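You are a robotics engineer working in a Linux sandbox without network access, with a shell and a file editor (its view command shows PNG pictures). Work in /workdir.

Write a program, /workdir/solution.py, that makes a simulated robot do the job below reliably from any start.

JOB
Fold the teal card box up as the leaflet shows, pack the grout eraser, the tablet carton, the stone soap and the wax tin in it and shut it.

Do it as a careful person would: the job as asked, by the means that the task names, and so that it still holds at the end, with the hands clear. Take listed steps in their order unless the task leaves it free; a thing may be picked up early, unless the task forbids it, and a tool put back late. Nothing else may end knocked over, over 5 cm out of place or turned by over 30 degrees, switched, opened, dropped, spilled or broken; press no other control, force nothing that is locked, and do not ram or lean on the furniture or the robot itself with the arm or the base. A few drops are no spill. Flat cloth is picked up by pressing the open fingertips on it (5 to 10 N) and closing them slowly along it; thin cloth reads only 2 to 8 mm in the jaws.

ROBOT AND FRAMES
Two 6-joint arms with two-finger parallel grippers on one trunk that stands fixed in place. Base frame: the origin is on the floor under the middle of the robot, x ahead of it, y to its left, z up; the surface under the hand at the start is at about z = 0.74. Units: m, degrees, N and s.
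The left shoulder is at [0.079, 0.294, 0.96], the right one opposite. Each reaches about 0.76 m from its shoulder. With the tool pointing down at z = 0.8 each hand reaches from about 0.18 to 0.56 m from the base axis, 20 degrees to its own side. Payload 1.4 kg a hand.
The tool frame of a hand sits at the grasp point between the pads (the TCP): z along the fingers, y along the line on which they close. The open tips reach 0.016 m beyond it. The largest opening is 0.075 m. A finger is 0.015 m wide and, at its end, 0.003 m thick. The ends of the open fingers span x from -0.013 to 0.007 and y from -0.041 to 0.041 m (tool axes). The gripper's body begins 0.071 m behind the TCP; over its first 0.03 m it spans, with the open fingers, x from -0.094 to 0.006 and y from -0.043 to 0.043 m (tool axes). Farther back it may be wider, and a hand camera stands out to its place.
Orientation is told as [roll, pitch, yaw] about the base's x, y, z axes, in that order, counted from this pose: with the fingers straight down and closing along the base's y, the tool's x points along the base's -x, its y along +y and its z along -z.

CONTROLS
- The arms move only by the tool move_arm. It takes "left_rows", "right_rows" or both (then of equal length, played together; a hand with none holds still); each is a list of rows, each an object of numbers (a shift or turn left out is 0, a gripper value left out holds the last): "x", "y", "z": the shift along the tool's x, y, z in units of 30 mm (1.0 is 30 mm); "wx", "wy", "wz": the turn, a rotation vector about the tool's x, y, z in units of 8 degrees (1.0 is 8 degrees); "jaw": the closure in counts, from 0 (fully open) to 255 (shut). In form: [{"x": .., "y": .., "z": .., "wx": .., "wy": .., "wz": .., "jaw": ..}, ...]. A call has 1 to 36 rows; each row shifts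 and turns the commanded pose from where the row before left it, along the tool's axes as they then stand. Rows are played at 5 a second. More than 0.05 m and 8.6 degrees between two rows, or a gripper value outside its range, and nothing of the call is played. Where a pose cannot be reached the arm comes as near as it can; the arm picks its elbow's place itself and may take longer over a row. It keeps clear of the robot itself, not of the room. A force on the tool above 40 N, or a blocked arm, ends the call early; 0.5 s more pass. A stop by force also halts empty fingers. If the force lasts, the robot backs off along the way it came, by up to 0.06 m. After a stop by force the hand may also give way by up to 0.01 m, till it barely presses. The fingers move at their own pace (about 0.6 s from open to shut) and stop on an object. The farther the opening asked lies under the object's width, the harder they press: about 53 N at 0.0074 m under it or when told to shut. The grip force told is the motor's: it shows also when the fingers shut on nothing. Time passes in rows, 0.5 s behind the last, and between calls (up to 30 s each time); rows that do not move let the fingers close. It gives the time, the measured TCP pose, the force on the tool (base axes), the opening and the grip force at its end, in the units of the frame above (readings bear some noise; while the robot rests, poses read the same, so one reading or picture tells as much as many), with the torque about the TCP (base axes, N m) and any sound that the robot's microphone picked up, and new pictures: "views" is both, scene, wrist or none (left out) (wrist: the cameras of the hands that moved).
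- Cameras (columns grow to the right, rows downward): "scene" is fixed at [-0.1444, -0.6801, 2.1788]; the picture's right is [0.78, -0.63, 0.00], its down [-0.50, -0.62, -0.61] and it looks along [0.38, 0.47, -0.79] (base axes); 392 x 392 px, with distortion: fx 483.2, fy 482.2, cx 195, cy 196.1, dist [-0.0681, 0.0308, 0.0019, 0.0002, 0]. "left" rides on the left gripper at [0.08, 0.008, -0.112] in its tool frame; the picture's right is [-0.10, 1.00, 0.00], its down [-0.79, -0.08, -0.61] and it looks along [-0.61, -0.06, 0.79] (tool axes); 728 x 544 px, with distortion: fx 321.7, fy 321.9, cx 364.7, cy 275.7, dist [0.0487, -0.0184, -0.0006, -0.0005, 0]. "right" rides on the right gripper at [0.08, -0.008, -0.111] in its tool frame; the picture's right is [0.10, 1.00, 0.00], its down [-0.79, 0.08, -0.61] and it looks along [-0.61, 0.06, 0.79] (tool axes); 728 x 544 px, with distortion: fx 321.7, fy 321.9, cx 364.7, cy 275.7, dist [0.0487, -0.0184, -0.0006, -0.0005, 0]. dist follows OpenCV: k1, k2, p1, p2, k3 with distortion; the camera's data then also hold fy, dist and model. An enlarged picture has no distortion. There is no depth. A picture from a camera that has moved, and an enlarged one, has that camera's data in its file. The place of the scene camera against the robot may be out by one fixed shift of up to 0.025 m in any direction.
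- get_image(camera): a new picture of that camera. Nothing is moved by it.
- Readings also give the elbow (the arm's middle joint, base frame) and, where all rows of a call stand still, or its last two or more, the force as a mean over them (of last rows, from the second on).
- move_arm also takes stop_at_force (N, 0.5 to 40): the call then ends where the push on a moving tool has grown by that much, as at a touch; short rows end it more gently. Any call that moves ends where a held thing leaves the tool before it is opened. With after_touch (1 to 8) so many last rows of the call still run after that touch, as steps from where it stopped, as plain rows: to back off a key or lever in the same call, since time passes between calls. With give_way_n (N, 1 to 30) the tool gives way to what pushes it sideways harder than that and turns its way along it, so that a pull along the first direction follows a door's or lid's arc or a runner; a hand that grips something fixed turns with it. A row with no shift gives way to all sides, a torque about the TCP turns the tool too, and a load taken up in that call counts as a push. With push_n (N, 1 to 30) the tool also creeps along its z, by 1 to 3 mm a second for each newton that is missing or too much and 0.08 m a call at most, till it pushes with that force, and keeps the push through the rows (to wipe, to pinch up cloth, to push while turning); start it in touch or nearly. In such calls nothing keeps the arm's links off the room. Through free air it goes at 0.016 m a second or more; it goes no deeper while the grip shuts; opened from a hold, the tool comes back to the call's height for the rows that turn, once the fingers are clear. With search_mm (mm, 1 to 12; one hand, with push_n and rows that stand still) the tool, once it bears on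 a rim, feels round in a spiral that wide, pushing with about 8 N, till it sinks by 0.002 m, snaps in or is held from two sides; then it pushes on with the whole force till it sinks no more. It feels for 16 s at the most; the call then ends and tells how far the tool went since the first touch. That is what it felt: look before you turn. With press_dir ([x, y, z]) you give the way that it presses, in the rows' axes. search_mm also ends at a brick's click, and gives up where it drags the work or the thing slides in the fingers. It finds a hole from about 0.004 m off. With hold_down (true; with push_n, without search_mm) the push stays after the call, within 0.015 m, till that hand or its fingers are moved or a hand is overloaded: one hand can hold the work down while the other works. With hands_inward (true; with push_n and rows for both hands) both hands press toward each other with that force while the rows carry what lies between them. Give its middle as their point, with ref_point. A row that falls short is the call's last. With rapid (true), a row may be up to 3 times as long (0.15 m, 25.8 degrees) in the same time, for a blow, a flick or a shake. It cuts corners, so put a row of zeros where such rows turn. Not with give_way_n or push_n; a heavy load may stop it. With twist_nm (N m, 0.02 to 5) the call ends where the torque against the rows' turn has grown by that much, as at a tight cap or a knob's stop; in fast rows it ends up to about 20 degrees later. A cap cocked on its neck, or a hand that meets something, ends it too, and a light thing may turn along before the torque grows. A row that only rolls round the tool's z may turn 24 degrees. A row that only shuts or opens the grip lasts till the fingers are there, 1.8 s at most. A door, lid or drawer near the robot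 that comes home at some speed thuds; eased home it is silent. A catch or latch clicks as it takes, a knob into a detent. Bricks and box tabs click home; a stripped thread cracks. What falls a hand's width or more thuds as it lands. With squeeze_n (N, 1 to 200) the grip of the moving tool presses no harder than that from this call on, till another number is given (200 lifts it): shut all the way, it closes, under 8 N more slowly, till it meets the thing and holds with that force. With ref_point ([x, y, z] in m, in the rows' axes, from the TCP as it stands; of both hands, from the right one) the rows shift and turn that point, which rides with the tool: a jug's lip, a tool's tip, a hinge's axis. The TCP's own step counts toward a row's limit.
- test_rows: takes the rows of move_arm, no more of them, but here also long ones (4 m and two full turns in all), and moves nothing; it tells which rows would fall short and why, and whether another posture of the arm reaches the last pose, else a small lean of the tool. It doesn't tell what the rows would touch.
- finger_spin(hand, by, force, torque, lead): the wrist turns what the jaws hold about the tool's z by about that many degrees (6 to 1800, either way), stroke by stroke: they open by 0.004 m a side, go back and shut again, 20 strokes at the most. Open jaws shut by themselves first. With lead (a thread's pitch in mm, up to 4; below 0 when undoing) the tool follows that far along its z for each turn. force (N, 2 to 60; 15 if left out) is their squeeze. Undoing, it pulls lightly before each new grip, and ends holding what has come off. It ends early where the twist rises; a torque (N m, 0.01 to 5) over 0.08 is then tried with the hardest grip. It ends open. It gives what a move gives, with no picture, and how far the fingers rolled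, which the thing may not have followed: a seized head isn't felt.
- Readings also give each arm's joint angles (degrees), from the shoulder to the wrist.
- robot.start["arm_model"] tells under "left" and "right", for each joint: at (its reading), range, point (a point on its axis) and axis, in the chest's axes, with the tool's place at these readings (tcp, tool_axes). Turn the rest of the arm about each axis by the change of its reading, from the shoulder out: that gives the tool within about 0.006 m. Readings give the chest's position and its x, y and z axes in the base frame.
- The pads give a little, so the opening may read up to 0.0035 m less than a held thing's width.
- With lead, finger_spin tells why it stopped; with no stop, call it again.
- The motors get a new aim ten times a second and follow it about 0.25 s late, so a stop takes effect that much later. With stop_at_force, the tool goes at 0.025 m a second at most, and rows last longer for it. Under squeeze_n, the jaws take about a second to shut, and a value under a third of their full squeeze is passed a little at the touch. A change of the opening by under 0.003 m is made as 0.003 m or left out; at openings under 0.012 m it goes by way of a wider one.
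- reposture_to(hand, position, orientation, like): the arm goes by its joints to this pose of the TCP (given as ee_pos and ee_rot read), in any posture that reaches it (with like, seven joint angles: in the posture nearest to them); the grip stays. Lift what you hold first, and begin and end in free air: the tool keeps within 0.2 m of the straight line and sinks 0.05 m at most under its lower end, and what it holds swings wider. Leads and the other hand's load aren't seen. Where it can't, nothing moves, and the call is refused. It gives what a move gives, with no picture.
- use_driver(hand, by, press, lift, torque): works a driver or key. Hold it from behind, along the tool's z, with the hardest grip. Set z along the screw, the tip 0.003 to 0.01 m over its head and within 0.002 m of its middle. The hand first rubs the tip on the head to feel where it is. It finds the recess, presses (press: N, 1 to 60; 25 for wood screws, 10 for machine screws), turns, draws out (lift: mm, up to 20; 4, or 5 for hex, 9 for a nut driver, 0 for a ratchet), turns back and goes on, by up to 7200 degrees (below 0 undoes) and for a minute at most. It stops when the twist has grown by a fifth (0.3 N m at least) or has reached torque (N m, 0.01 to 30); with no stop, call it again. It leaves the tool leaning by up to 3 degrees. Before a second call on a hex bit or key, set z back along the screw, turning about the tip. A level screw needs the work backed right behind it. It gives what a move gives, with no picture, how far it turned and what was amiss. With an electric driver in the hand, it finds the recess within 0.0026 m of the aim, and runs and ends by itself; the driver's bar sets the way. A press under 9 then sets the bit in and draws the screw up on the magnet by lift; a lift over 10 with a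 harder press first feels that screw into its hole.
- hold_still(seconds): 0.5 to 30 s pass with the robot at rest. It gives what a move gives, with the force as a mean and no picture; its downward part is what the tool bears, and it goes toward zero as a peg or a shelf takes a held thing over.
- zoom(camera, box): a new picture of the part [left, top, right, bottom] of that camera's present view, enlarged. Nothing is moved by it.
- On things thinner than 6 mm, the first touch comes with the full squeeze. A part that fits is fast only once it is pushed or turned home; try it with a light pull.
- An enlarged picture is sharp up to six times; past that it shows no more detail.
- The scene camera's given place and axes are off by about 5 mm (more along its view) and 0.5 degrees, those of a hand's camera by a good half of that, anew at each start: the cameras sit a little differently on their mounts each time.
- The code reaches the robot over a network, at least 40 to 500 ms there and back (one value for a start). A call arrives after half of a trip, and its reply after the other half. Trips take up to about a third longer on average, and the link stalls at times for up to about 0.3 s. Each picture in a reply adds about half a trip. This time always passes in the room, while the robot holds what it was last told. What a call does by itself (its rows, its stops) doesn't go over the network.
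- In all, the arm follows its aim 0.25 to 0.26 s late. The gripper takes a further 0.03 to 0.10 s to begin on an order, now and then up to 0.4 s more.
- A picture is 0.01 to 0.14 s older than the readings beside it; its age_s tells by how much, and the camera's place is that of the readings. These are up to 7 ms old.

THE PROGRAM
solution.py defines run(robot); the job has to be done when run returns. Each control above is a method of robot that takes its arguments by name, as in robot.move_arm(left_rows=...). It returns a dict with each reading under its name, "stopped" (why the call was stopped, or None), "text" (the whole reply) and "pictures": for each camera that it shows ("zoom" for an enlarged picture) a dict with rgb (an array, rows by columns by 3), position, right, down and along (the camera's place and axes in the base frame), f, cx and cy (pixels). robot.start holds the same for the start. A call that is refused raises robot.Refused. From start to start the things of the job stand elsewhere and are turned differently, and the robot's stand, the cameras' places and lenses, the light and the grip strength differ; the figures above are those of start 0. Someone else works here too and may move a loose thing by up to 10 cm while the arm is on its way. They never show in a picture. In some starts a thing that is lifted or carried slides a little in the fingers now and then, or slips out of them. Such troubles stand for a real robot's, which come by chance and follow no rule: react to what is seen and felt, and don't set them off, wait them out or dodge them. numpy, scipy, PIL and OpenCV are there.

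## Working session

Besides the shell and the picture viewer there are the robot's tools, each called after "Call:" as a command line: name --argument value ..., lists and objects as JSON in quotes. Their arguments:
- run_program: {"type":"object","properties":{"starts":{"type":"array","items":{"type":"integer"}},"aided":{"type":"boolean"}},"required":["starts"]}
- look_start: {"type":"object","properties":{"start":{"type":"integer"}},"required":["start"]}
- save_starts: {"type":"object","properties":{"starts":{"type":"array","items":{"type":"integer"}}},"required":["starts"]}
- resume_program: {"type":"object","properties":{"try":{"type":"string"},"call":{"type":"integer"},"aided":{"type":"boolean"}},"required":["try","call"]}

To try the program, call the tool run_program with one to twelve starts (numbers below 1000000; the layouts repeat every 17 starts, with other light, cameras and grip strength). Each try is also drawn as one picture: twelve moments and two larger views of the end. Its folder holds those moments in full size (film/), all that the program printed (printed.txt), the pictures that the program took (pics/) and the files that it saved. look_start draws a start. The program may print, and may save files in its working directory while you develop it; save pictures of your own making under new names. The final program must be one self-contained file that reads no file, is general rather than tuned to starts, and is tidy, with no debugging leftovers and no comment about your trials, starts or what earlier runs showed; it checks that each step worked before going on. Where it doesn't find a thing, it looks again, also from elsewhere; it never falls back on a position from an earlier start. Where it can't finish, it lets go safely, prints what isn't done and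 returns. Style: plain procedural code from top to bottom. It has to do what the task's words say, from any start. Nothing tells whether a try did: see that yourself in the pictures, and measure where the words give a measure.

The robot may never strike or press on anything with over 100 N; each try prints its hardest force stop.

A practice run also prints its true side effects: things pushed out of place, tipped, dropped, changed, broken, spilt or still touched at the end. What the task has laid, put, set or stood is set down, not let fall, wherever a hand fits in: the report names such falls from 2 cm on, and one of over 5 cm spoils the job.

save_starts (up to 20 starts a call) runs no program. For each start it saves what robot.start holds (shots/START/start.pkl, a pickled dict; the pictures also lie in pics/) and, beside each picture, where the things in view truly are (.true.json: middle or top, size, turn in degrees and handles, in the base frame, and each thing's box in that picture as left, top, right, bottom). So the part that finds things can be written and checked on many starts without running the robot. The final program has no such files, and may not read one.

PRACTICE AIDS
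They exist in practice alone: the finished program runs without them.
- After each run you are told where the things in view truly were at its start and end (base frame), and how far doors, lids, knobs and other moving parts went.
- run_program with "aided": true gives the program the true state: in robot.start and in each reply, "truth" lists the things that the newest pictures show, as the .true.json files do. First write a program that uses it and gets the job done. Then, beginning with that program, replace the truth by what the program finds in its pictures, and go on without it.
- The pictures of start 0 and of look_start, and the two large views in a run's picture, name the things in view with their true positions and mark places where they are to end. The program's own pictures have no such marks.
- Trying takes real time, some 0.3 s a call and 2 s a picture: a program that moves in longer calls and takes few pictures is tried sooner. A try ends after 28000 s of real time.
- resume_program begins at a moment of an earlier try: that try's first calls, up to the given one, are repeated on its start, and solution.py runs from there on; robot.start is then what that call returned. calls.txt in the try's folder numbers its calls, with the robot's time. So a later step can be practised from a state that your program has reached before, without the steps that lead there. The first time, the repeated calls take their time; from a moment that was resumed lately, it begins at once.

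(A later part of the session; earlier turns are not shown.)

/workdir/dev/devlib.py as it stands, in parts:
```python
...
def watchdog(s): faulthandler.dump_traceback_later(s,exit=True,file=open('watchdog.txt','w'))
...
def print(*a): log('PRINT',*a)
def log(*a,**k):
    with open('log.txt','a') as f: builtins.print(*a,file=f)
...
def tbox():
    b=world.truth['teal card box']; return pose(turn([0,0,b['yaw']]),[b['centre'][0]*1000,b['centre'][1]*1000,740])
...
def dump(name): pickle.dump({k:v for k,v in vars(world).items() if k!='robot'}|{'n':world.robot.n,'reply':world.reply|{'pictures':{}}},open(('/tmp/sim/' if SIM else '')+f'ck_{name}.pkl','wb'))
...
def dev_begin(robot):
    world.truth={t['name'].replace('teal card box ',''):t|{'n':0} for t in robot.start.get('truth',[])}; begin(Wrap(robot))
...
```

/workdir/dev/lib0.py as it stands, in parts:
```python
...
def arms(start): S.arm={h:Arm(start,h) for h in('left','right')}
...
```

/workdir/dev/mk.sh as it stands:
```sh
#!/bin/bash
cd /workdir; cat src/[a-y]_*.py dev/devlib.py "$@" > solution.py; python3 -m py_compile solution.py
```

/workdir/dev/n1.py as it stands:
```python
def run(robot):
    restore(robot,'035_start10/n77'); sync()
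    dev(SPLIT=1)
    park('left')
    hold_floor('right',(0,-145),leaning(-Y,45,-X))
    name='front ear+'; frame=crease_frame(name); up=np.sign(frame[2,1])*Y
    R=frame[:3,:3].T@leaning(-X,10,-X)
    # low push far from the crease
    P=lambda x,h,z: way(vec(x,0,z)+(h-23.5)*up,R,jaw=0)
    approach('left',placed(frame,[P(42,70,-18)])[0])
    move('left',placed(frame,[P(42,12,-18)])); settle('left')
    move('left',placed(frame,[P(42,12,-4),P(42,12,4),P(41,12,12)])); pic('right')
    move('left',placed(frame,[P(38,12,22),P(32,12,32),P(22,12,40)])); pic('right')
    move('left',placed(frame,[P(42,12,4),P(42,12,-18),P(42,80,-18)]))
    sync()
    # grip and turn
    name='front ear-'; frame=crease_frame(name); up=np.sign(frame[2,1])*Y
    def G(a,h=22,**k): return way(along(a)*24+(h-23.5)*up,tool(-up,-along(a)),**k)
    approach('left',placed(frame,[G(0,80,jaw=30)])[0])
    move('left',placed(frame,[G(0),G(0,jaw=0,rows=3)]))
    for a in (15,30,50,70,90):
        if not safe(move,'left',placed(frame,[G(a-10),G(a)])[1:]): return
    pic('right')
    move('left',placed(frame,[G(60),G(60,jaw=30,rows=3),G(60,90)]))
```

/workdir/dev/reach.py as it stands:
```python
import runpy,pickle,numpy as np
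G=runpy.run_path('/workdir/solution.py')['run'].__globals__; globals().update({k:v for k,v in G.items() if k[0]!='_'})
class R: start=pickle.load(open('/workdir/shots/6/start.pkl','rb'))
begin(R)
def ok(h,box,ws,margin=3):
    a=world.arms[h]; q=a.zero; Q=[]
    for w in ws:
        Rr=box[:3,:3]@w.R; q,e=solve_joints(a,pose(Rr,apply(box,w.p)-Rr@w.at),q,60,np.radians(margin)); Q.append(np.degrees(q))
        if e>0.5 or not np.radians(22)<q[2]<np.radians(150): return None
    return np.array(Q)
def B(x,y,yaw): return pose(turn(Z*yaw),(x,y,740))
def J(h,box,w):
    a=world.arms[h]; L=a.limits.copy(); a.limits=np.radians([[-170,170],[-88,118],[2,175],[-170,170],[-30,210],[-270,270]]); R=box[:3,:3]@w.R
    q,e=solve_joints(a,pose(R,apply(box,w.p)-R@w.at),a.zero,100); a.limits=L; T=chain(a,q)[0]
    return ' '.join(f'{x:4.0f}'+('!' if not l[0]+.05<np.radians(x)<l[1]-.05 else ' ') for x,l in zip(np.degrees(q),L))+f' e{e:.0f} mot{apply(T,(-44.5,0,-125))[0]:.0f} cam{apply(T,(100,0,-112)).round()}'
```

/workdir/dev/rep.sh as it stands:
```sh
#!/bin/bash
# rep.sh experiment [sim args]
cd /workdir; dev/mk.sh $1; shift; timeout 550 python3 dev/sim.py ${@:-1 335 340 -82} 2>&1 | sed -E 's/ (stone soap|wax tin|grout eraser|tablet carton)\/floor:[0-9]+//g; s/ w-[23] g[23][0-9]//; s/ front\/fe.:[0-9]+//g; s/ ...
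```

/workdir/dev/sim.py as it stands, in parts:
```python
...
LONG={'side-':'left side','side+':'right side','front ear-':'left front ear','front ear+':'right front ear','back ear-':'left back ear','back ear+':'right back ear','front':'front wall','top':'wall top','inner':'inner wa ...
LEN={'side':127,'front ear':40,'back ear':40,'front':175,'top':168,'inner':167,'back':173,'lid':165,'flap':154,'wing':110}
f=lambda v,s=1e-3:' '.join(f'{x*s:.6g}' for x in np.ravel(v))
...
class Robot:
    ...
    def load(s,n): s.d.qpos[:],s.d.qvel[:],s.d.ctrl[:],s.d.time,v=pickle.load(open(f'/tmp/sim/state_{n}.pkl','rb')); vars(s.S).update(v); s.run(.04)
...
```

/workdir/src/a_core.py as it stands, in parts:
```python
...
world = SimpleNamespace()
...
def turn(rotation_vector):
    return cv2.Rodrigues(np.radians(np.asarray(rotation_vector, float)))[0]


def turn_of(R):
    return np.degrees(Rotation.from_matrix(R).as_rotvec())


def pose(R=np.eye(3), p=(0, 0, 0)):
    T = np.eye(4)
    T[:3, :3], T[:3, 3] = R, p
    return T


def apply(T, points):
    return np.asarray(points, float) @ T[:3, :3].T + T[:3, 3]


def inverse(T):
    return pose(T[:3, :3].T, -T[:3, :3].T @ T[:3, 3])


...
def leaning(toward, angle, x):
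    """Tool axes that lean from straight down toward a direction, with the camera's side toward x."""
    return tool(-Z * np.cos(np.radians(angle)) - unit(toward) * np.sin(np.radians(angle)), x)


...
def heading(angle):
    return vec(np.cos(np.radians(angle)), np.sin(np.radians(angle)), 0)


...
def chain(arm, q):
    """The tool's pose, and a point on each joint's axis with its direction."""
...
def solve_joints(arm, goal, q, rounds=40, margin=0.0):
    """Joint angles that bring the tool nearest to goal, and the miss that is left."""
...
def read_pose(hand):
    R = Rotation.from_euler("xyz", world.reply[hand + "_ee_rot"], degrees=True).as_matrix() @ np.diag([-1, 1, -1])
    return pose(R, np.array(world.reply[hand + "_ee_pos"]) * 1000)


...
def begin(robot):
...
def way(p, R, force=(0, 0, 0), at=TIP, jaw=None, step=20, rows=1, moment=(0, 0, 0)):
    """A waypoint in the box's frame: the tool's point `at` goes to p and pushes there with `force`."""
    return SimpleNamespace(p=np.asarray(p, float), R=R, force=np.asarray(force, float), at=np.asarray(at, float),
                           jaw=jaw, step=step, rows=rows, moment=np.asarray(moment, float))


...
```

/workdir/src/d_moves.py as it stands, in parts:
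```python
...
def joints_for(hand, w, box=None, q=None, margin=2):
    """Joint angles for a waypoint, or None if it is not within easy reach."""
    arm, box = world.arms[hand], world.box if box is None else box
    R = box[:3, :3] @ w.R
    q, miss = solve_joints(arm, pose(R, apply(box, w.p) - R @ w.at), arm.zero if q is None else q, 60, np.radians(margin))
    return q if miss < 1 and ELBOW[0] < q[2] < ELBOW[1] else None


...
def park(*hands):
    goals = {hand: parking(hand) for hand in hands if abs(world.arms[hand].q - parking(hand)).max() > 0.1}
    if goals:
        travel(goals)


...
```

View /workdir/dev/layouts.png

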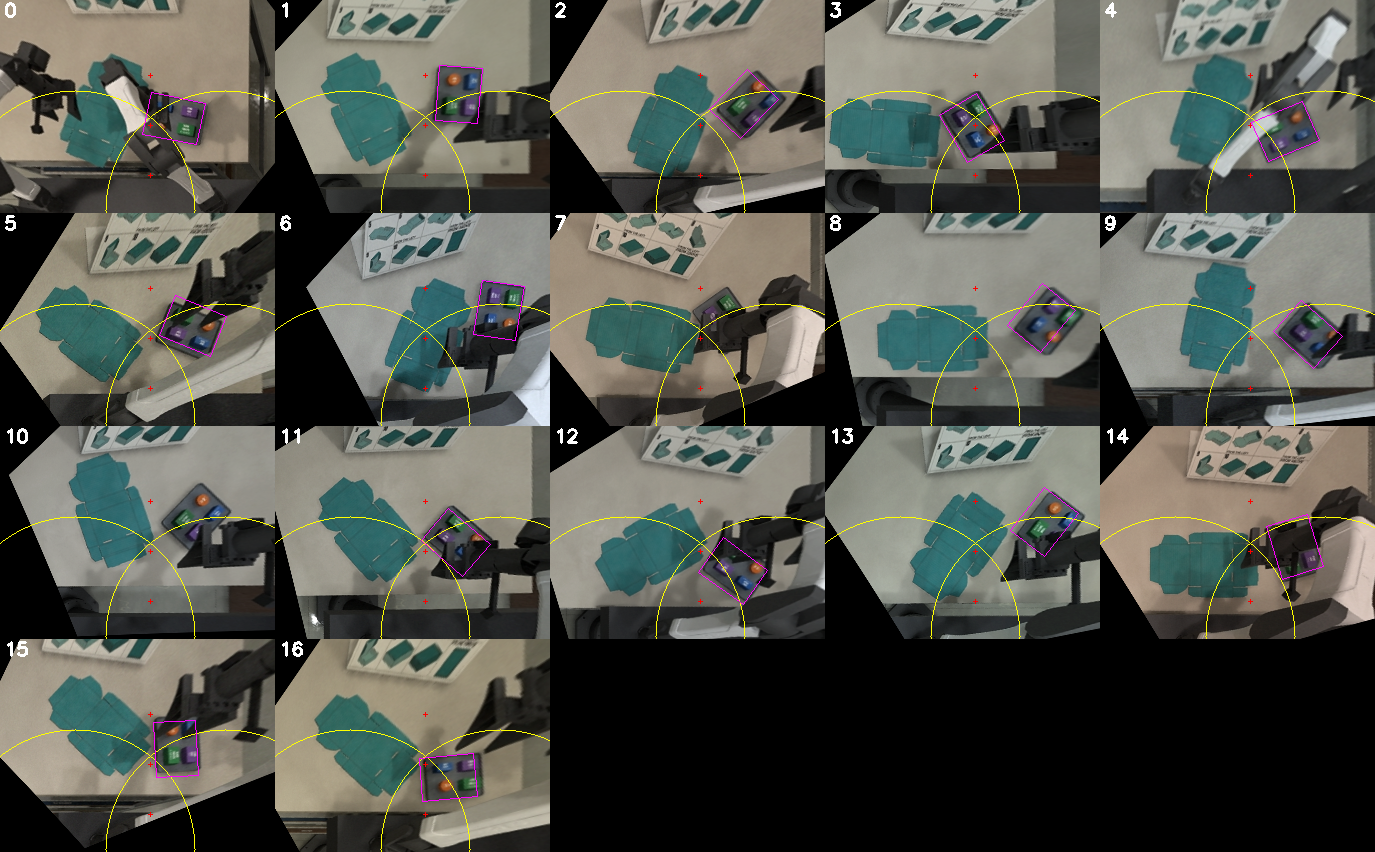

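```bash
cd /workdir; for s in 7 8 13; do echo == $s; grep -B3 -m2 "robot's body" runs/035_start$s/log.txt | cut -c1-170; done; head -30 runs/035_start7/calls.txt | cut -c1-200 | tail -8; python3 - <<'EOF'
import pickle
s=pickle.load(open('/workdir/shots/6/start.pkl','rb')); m=s['arm_model']['left']
for k,v in m.items(): print(k,v)
EOF
```

```text
== 7
  SURVEY [330. 312.] -64 box 119,34,6 z0 t0  t 111.3 n 63
65 drag l [30 -123 45] e[0 1 0] r[0 -1 0] F[1 -1 -1] w0 g0 | box -55,4,-13 z1 t0  | 
  SURVEY [310. 363.] -77 box -55,4,-13 z1 t0  t 125.3 n 69
   TEXT left hand out of reach, approached as far as the arm can: row 3 (row 3: the arm would meet the robot's body; short by 0.008 m and 1.0 degrees)
71 drag l [43 -10 48] e[-40 -25 -42] r[-1 -1 0] F[0 -1 2] w0 g0 | box 0,0,0 z1 t0  | 
PRINT Trouble with sliding the blank: out of reach
  SURVEY [310. 363.] -77 box 0,0,0 z1 t0  t 136.6 n 76
   TEXT left hand out of reach, approached as far as the arm can: row 3 (row 3: the arm would meet the robot's body; short by 0.009 m and 1.0 degrees)
== 8
  SURVEY [430. 292.] -5 box 23,160,-7 z0 t0  t 50.7 n 36
38 drag l [-73 -114 45] e[2 0 1] r[0 0 0] F[0 0 -1] w0 g46 | box -95,20,-29 z1 t0  | 
  SURVEY [337. 320.] -34 box -95,20,-29 z1 t0  t 61.1 n 40
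   TEXT left hand out of reach, approached as far as the arm can: row 4 (row 4: the arm would meet the robot's body; short by 0.004 m and 0.0 degrees)
42 drag l [59 -34 48] e[-100 11 -46] r[-1 1 0] F[1 1 11] w0 g46 | box 0,0,0 z0 t0  | 
PRINT Trouble with sliding the blank: out of reach
  SURVEY [336. 320.] -34 box -1,-1,0 z1 t0  t 68.7 n 45
   TEXT left hand out of reach, approached as far as the arm can: row 3 (row 3: the arm would meet the robot's body; short by 0.008 m and 1.0 degrees) / stopped in row 4 
== 13
  SURVEY [330. 329.] -26 box -92,26,-30 z1 t0  t 117.9 n 68
70 drag l [72 -35 48] e[3 3 1] r[1 0 0] F[2 1 -1] w0 g46 | box 81,-13,6 z0 t0  | 
  SURVEY [397. 282.] -20 box 81,-13,6 z0 t0  t 128.5 n 74
   TEXT left hand out of reach, approached as far as the arm can: row 22 (row 22: the arm would meet the robot's body; short by 0.007 m and 0.0 degrees)
76 drag l [-73 -114 45] e[17 -1 -44] r[0 -2 0] F[4 0 1] w0 g46 | box -117,36,-31 z1 t0  | 
PRINT Trouble with sliding the blank: out of reach
  SURVEY [296. 361.] -52 box -122,40,-32 z1 t0  t 142.7 n 81
   TEXT left hand out of reach, approached as far as the arm can: row 4 (row 4: the arm would meet the robot's body; short by 0.007 m and 1.0 degrees)
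23 33.7 s move_arm
24 34.0 s get_image
25 36.2 s move_arm
26 36.5 s get_image
27 39.3 s move_arm
28 39.5 s get_image
29 41.6 s move_arm
30 41.8 s get_image
at [46.34, 21.44, 0.0, 84.87, 73.52, 90.47, 46.13]
range [[-148.0, 173.0], [-88.0, 118.0], [0.0, 0.0], [2.0, 175.0], [-88.0, 88.0], [2.0, 178.0], [-118.0, 118.0]]
point [[0.06, 0.3, -0.0409], [0.0738, 0.2855, 0.0], [0.0738, 0.2855, 0.0], [0.1404, 0.2157, 0.2457], [0.3144, 0.0334, 0.2345], [0.3418, 0.0047, 0.1606], [0.3148, 0.0334, 0.1252]]
axis [[0.0, 0.0, -1.0], [0.7235, 0.6903, 0.0], [0.0, 0.0, 0.0], [0.7235, 0.6903, 0.0], [0.7235, 0.6903, 0.0], [0.6903, -0.7235, 0.0029], [-0.008, -0.0036, 1.0]]
slides [False, False, False, False, False, False, False]
tcp [0.2719, 0.034, -0.0061]
tool_axes [[-1.0, 0.0037, -0.008], [0.0037, 1.0, 0.0036], [0.008, 0.0036, -1.0]]
```

```bash
cd /workdir; cat > dev/n2.py <<'EOF'
def rows_to(T0,T1,n=1):
    c=inverse(T0)@T1; s,r=c[:3,3],turn_of(c[:3,:3])
    return [dict(zip(("x","y","z","wx","wy","wz"),map(float,np.r_[turn(-r*i/n)@s/n/30,r/n/8]))) for i in range(n)]
def run(robot):
    dev_begin(robot); world.box=tbox(); park('right'); T0=read_pose('left'); out=[]
    for y,z in ((330,760),(200,760),(60,760),(430,760),(330,830)):
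        for toward,lean in ((X,0),(-X,20),(X,15),(Y,35),(-Y,35)):
            for az in (90,135,180,225,270):
                R=leaning(toward,lean,heading(az)); A=pose(R,(400,y,z)); C=pose(R,(160,y,z))
                if joints_for('left',way(A[:3,3],R,at=(0,0,0)),np.eye(4)) is None: continue
                try: r=robot.test_rows(left_rows=rows_to(T0,A)+rows_to(A,C,24))
                except robot.Refused as e: r={'text':str(e)}
                watchdog(200); out.append((y,z,R,lean,toward,az,r['text']))
    pickle.dump(out,open('probe.pkl','wb')); log(out[0][-1]); log(out[7][-1])
EOF
dev/mk.sh dev/n2.py
```

```text
(no output)
```

Call:
run_program --starts '[10]' --aided true

```text
start 10: the program ran to its end; ended at 13 s after 117 calls; force stops 0; side effects: none; picture: runs/037_start10/film.png
truly, at the start (base frame, m): teal card box middle [0.511, 0.164, 0.741], turned -72.0 degrees; grout eraser middle [0.542, -0.214, 0.753], turned 136.0 degrees; teal card box inside top [0.512, 0.164, 0.743], turned -72.0 degrees; tablet carton middle [0.519, -0.093, 0.753], turned 136.0 degrees; stone soap middle [0.47, -0.145, 0.753], turned 136.0 degrees; wax tin middle [0.591, -0.162, 0.753], turned 46.0 degrees; teal card box inner wall middle [0.377, 0.119, 0.741], turned to 0.0 degrees (shut 90.0, open 0.0); teal card box wall top middle [0.402, 0.127, 0.741], turned to -0.0 degrees (shut 90.0, open 0.0); teal card box front wall middle [0.426, 0.135, 0.741], turned to -0.0 degrees (shut 90.0, open 0.0); teal card box right front ear middle [0.458, 0.031, 0.741], turned to -0.0 degrees (shut 90.0, open 0.0); teal card box left front ear middle [0.389, 0.238, 0.741], turned to -0.0 degrees (shut 90.0, open 0.0); teal card box right side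 middle [0.545, 0.06, 0.741], turned to 0.0 degrees (shut 90.0, open 0.0); teal card box left side middle [0.476, 0.267, 0.741], turned to 0.0 degrees (shut 90.0, open 0.0); teal card box back wall middle [0.596, 0.192, 0.741], turned to -0.0 degrees (shut 90.0, open 0.0); teal card box right back ear middle [0.629, 0.088, 0.741], turned to 0.0 degrees (shut 90.0, open 0.0); teal card box left back ear middle [0.56, 0.295, 0.741], turned to 0.0 degrees (shut 90.0, open 0.0)
truly, at the end (base frame, m): teal card box middle [0.511, 0.164, 0.741], turned -72.0 degrees; grout eraser middle [0.542, -0.214, 0.753], turned 136.0 degrees; teal card box inside top [0.512, 0.164, 0.743], turned -72.0 degrees; tablet carton middle [0.519, -0.093, 0.753], turned 136.0 degrees; stone soap middle [0.47, -0.145, 0.753], turned 136.0 degrees; wax tin middle [0.591, -0.162, 0.753], turned 46.0 degrees; teal card box inner wall middle [0.377, 0.119, 0.741], turned to 0.0 degrees (shut 90.0, open 0.0); teal card box wall top middle [0.402, 0.127, 0.741], turned to -0.0 degrees (shut 90.0, open 0.0); teal card box front wall middle [0.426, 0.135, 0.741], turned to -0.0 degrees (shut 90.0, open 0.0); teal card box right front ear middle [0.458, 0.031, 0.741], turned to -0.0 degrees (shut 90.0, open 0.0); teal card box left front ear middle [0.389, 0.238, 0.741], turned to -0.0 degrees (shut 90.0, open 0.0); teal card box right side middle [0.545, 0.06, 0.741], turned to 0.0 degrees (shut 90.0, open 0.0); teal card box left side middle [0.476, 0.267, 0.741], turned to 0.0 degrees (shut 90.0, open 0.0); teal card box back wall middle [0.596, 0.192, 0.741], turned to -0.0 degrees (shut 90.0, open 0.0); teal card box right back ear middle [0.629, 0.088, 0.741], turned to 0.0 degrees (shut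 90.0, open 0.0); teal card box left back ear middle [0.56, 0.295, 0.741], turned to 0.0 degrees (shut 90.0, open 0.0)
truly, parts that move: teal card box inner wall turns from 90 (shut) to 0 (open) degrees: 0 at the start, 0 to 0 on the way, 0 at the end; teal card box wall top turns from 90 (shut) to 0 (open) degrees: -0 at the start, -0 to -0 on the way, -0 at the end; teal card box front wall turns from 90 (shut) to 0 (open) degrees: -0 at the start, -0 to -0 on the way, -0 at the end; teal card box right front ear turns from 90 (shut) to 0 (open) degrees: -0 at the start, -0 to -0 on the way, -0 at the end; teal card box left front ear turns from 90 (shut) to 0 (open) degrees: -0 at the start, -0 to -0 on the way, -0 at the end; teal card box right side turns from 90 (shut) to 0 (open) degrees: 0 at the start, 0 to 0 on the way, 0 at the end; teal card box left side turns from 90 (shut) to 0 (open) degrees: 0 at the start, 0 to 0 on the way, 0 at the end; teal card box back wall turns from 90 (shut) to 0 (open) degrees: -0 at the start, -0 to -0 on the way, -0 at the end
```

```bash
cd /workdir; cut -c1-900 runs/037_start10/log.txt | tail -4
```

```text
left hand would fall short: row 19, 20, 21, 22, 23, 24, 25 (row 19: the arm would meet the robot's body; short by 0.008 m and 0.0 degrees; no clear posture reaches the last pose from here)
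left hand would fall short: row 11, 12, 13, 14, 15, 16, 17, 18, 19, 20, 21, 22, 23, 24, 25 (row 11: the arm would meet the robot's body; short by 0.004 m and 0.0 degrees; no clear posture reaches the last pose from here)
```

```bash
cd /workdir; cat > dev/probe1.py <<'EOF'
exec(open('/workdir/dev/reach.py').read())
import re
class R: start=pickle.load(open('/workdir/shots/10/start.pkl','rb'))
begin(R); world.box=np.eye(4)
O=pickle.load(open('/workdir/runs/037_start10/probe.pkl','rb')); D=[]
for y,z,Rr,lean,toward,az,t in O:
    m=re.search(r"\(row (\d+): ([^;]*); short by ([\d.]+)",t)
    if not m: D.append((y,z,lean,toward,az,None,t[:30])); continue
    x=400-10*(int(m[1])-1)+float(m[3])*1000
    D.append((y,z,lean,toward,az,x,m[2],Rr,int(m[1])))
for d in D:
    if d[5] is None or 'body' not in d[6]: continue
    y,z,lean,toward,az,x,why,Rr,row=d; T=pose(Rr,(x,y,z)); a=world.arms['left'].told; q,e=solve_joints(a,T,a.zero,100); P=chain(a,q)[1]
    print(y,z,lean,toward.astype(int)[:2],az,'x',round(x),'cam',apply(T,(85,0,-115)).round(),'mot',apply(T,(-44.5,0,-125)).round(),'w',P[3].round(),P[4].round(),np.degrees(q).round().astype(int)[:4])
from collections import Counter
print(Counter(d[6] for d in D))
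EOF
python3 dev/probe1.py | sed 's/\. / /g; s/\.\]/]/g; s/  */ /g' | cut -c1-130
```

```text
(no output)
```

```bash
cd /workdir; python3 dev/probe1.py 2>&1 | head; python3 -c "
import pickle;O=pickle.load(open('/workdir/runs/037_start10/probe.pkl','rb'));print(len(O))"
```

```text
116
```

```bash
cd /workdir; sed -i '1a import builtins; print=builtins.print' dev/probe1.py; rm -f log.txt; python3 dev/probe1.py | sed 's/\. / /g; s/\.\]/]/g; s/  */ /g; s/\[ /[/g' | awk 'NR%2==0 || /Counter/' | cut -c1-130
```

```text
330 760 0 [1 0] 135 x 214 cam [154 390 875] mot [245 299 885] w [245 299 1000] [285 299 926] [0 9 155 15]
330 760 0 [1 0] 225 x 214 cam [154 270 875] mot [245 361 885] w [245 361 1000] [283 373 926] [-18 11 153 16]
330 760 20 [-1 0] 90 x 248 cam [209 415 868] mot [205 286 877] w [166 289 986] [228 282 930] [6 1 174 -14]
330 760 20 [-1 0] 180 x 304 cam [185 330 839] mot [303 330 893] w [264 327 1001] [325 335 945] [-8 12 151 -3]
330 760 20 [-1 0] 270 x 248 cam [209 245 868] mot [205 374 877] w [172 363 987] [224 392 928] [-30 4 169 -11]
330 760 15 [1 0] 135 x 197 cam [170 391 886] mot [259 298 873] w [289 298 984] [308 298 902] [0 20 146 29]
330 760 15 [1 0] 225 x 197 cam [170 269 886] mot [259 362 873] w [287 367 984] [306 372 903] [-16 21 144 29]
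330 760 35 [0 1] 135 x 222 cam [156 440 823] mot [256 379 879] w [276 413 983] [289 420 900] [-28 23 142 33]
330 760 35 [0 1] 225 x 207 cam [141 352 885] mot [241 425 846] w [264 467 948] [269 471 864] [-39 34 137 33]
330 760 35 [0 -1] 90 x 227 cam [227 334 903] mot [227 222 837] w [249 185 940] [259 179 857] [31 32 148 20]
330 760 35 [0 -1] 180 x 263 cam [178 264 854] mot [308 258 862] w [320 231 969] [345 225 889] [15 29 136 25]
330 760 35 [0 -1] 270 x 227 cam [227 194 805] mot [227 295 888] w [236 269 995] [266 264 917] [10 10 157 20]
200 760 0 [1 0] 135 x 214 cam [154 260 875] mot [245 169 885] w [245 169 1000] [277 146 926] [35 16 146 18]
200 760 0 [1 0] 225 x 212 cam [152 140 875] mot [243 231 885] w [243 231 1000] [280 217 926] [21 11 153 16]
200 760 20 [-1 0] 90 x 248 cam [209 285 868] mot [205 156 877] w [179 169 988] [217 128 926] [48 12 158 -3]
200 760 20 [-1 0] 180 x 303 cam [184 200 839] mot [302 200 893] w [266 209 1001] [322 185 944] [24 15 146 0]
200 760 20 [-1 0] 270 x 248 cam [209 115 868] mot [205 244 877] w [170 253 986] [226 229 929] [23 3 171 -12]
200 760 15 [1 0] 135 x 198 cam [171 261 886] mot [260 168 873] w [284 160 985] [303 148 904] [32 25 137 31]
200 760 15 [1 0] 225 x 198 cam [171 139 886] mot [260 232 873] w [288 226 984] [307 220 903] [18 22 143 29]
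200 760 35 [0 1] 90 x 227 cam [227 336 805] mot [227 235 888] w [215 262 995] [265 250 928] [14 7 161 2]
200 760 35 [0 1] 180 x 266 cam [181 266 854] mot [310 272 862] w [309 295 970] [349 295 897] [1 26 141 12]
200 760 35 [0 1] 270 x 227 cam [227 196 903] mot [227 308 837] w [236 333 944] [265 339 866] [-11 28 158 2]
200 760 35 [0 -1] 135 x 197 cam [131 178 885] mot [231 105 846] w [253 54 945] [252 55 861] [52 39 125 45]
200 760 35 [0 -1] 225 x 253 cam [187 90 823] mot [287 151 879] w [310 110 980] [316 105 897] [37 33 124 46]
60 760 0 [1 0] 135 x 214 cam [154 120 875] mot [245 29 885] w [245 29 1000] [267 -4 926] [56 31 120 29]
60 760 0 [1 0] 225 x 212 cam [152 -0 875] mot [243 91 885] w [243 91 1000] [269 61 926] [49 24 133 23]
60 760 20 [-1 0] 135 x 270 cam [176 122 848] mot [256 28 888] w [233 40 999] [263 -4 934] [56 29 124 15]
60 760 20 [-1 0] 225 x 285 cam [191 -2 848] mot [271 92 888] w [244 105 998] [283 64 936] [47 23 136 8]
60 760 15 [1 0] 135 x 198 cam [171 121 886] mot [260 28 873] w [278 19 986] [294 -3 906] [52 38 112 39]
60 760 15 [1 0] 225 x 198 cam [171 -1 886] mot [260 92 873] w [280 82 985] [298 64 905] [45 31 125 34]
60 760 35 [0 1] 135 x 243 cam [177 170 823] mot [277 109 879] w [254 150 980] [306 110 928] [38 23 142 -9]
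60 760 35 [0 1] 225 x 206 cam [140 82 885] mot [240 155 846] w [218 193 949] [270 158 895] [34 27 155 -23]
430 760 0 [1 0] 135 x 215 cam [155 490 875] mot [246 399 885] w [246 399 1000] [281 417 926] [-28 13 149 17]
430 760 0 [1 0] 225 x 177 cam [117 370 875] mot [208 461 885] w [208 461 1000] [235 490 926] [-47 15 148 18]
430 760 20 [-1 0] 135 x 232 cam [138 492 848] mot [218 398 888] w [186 386 997] [235 419 938] [-34 4 163 -4]
430 760 20 [-1 0] 225 x 284 cam [190 368 848] mot [270 462 888] w [240 449 998] [285 486 937] [-40 18 144 3]
430 760 15 [1 0] 90 x 213 cam [243 515 871] mot [245 386 881] w [272 393 992] [291 401 911] [-24 19 145 30]
430 760 15 [1 0] 180 x 164 cam [112 430 893] mot [239 430 869] w [263 439 981] [281 452 901] [-34 23 142 27]
430 760 35 [0 1] 135 x 209 cam [143 540 823] mot [243 479 879] w [266 528 978] [267 528 894] [-48 32 126 49]
430 760 35 [0 -1] 90 x 227 cam [227 434 903] mot [227 322 837] w [227 299 945] [266 298 871] [0 27 161 -7]
430 760 35 [0 -1] 180 x 264 cam [179 364 854] mot [308 358 862] w [301 334 970] [347 340 900] [-8 26 143 6]
430 760 35 [0 -1] 270 x 227 cam [227 294 805] mot [227 395 888] w [209 363 993] [262 385 932] [-23 8 161 -4]
330 830 0 [1 0] 135 x 205 cam [145 390 945] mot [236 299 955] w [236 299 1070] [276 299 996] [0 -10 150 40]
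330 830 0 [1 0] 225 x 205 cam [145 270 945] mot [236 361 955] w [236 361 1070] [273 374 996] [-19 -8 148 39]
330 830 20 [-1 0] 90 x 241 cam [202 415 938] mot [198 286 947] w [159 289 1056] [221 282 1000] [6 -31 166 25]
330 830 20 [-1 0] 180 x 239 cam [120 330 909] mot [238 330 963] w [199 325 1071] [260 337 1015] [-10 -20 157 24]
330 830 20 [-1 0] 270 x 240 cam [201 245 938] mot [197 374 947] w [164 363 1057] [215 393 998] [-31 -23 162 24]
330 830 15 [1 0] 135 x 201 cam [174 391 956] mot [263 298 943] w [293 298 1054] [312 298 972] [0 5 140 49]
330 830 15 [1 0] 225 x 201 cam [174 269 956] mot [263 362 943] w [291 367 1054] [310 372 973] [-16 7 138 49]
330 830 35 [0 1] 135 x 197 cam [131 440 893] mot [231 379 949] w [253 415 1052] [263 422 969] [-31 4 142 53]
330 830 35 [0 1] 225 x 207 cam [141 352 955] mot [241 425 916] w [264 467 1018] [269 471 934] [-39 18 136 50]
330 830 35 [0 -1] 90 x 228 cam [228 334 973] mot [228 222 907] w [250 186 1011] [260 179 928] [31 13 146 41]
330 830 35 [0 -1] 180 x 220 cam [135 264 924] mot [264 258 932] w [279 230 1039] [301 223 958] [18 8 142 42]
330 830 35 [0 -1] 270 x 221 cam [221 194 875] mot [221 295 958] w [230 269 1065] [260 264 987] [10 -10 152 45]
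Counter({"the arm would meet the robot's body": 108, 'joint 6 at its end (1 is at the shoulder)': 5, 'every row is in reach': 3})
```

```bash
cd /workdir; python3 - <<'EOF'
import re
s=open('dev/sim.py').read()
s=s.replace("LEN={'side':127,'front ear':40,'back ear':40,'front':175,'top':168,'inner':167,'back':173,'lid':165,'flap':154,'wing':110}","E_=float(os.environ.get('EAR',127)); LEN={'side':127,'front ear':E_,'back ear':E_,'front':140,'top':140,'inner':140,'back':140,'lid':140,'flap':140,'wing':127}")
open('dev/sim.py','w').write(s)
EOF
for e in 127 250; do EAR=$e W=120 dev/rep.sh dev/n1.py 1 424 293 0 side+=80 side-=80 | sed -n '4,9p;18p'; done
```

```text
8 run l [93 -105 13] e[6 -1 2] r[0 -1 0] F[4 0 -3] | box -0,0,0 side-:80 fe+:6 side+:87 | r.f+/inner:16 l.f+/fe+:2 hh27
9 run l [85 -105 14] e[9 0 2] r[0 -2 0] F[4 0 -3] | box -0,0,0 side-:80 fe+:9 side+:91 | l.f+/fe+:4 r.f+/inner:16 hh27
10 run l [77 -104 15] e[12 -2 3] r[0 -2 0] F[5 -1 -3] | box -0,0,0 side-:80 fe+:12 side+:94 | l.f+/fe+:2 r.f+/inner:16 h
12 run l [67 -101 17] e[15 -4 5] r[-1 -3 0] F[5 -1 -3] | box -0,0,0 z1 t1 front:-2 side-:80 fe+:17 side+:97 | l.f+/fe+:3
13 run l [57 -95 19] e[19 -8 5] r[-1 -4 0] F[6 -3 -4] | box -0,0,0 z2 t2 back:2 front:-6 inner:3 side-:80 fe+:25 side+:9
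14 run l [49 -85 20] e[19 -11 5] r[-2 -4 0] F[6 -3 -4] | box -1,1,0 z2 t2 back:2 front:-7 inner:3 side-:80 fe+:43 side+:
25 safe l [-68 -72 27] e[3 0 1] r[0 -1 -1] F[-2 0 4] w3 g53 | box -9,7,2 z1 t0 fe-:67 side-:82 fe+:18 side+:80 | l.f+/fe
8 run l [93 -105 13] e[7 0 2] r[0 -1 0] F[4 0 -3] | box -0,0,0 side-:80 fe+:3 side+:88 | l.f+/fe+:2 r.f+/inner:16 hh27
9 run l [85 -105 14] e[10 0 2] r[0 -2 0] F[5 0 -3] | box -0,0,0 side-:80 fe+:5 side+:93 | r.f+/inner:16 l.f+/fe+:2 hh27
10 run l [77 -104 15] e[14 -1 4] r[0 -3 0] F[5 -1 -3] | box -0,0,0 z1 t1 front:-2 side-:80 fe+:7 side+:96 | l.f+/fe+:5 r
12 run l [67 -101 17] e[18 -4 6] r[-1 -4 0] F[6 -1 -3] | box -0,0,0 z1 t1 front:-3 side-:80 fe+:10 side+:100 | l.f+/fe+:
13 run l [57 -95 19] e[23 -8 6] r[-1 -5 0] F[7 -3 -4] | box -1,0,0 z2 t2 back:2 front:-7 inner:3 side-:80 fe+:12 side+:1
14 run l [49 -85 20] e[25 -10 7] r[-2 -5 0] F[7 -3 -4] | box -13,4,4 z2 t2 back:2 front:-7 inner:3 side-:80 fe+:13 side+
25 safe l [-68 -72 27] e[-2 0 2] r[0 1 1] F[-2 1 5] w1 g53 | box -101,49,52 fe-:20 side-:86 side+:80 | l.f+/fe-:93 l.f-/
```

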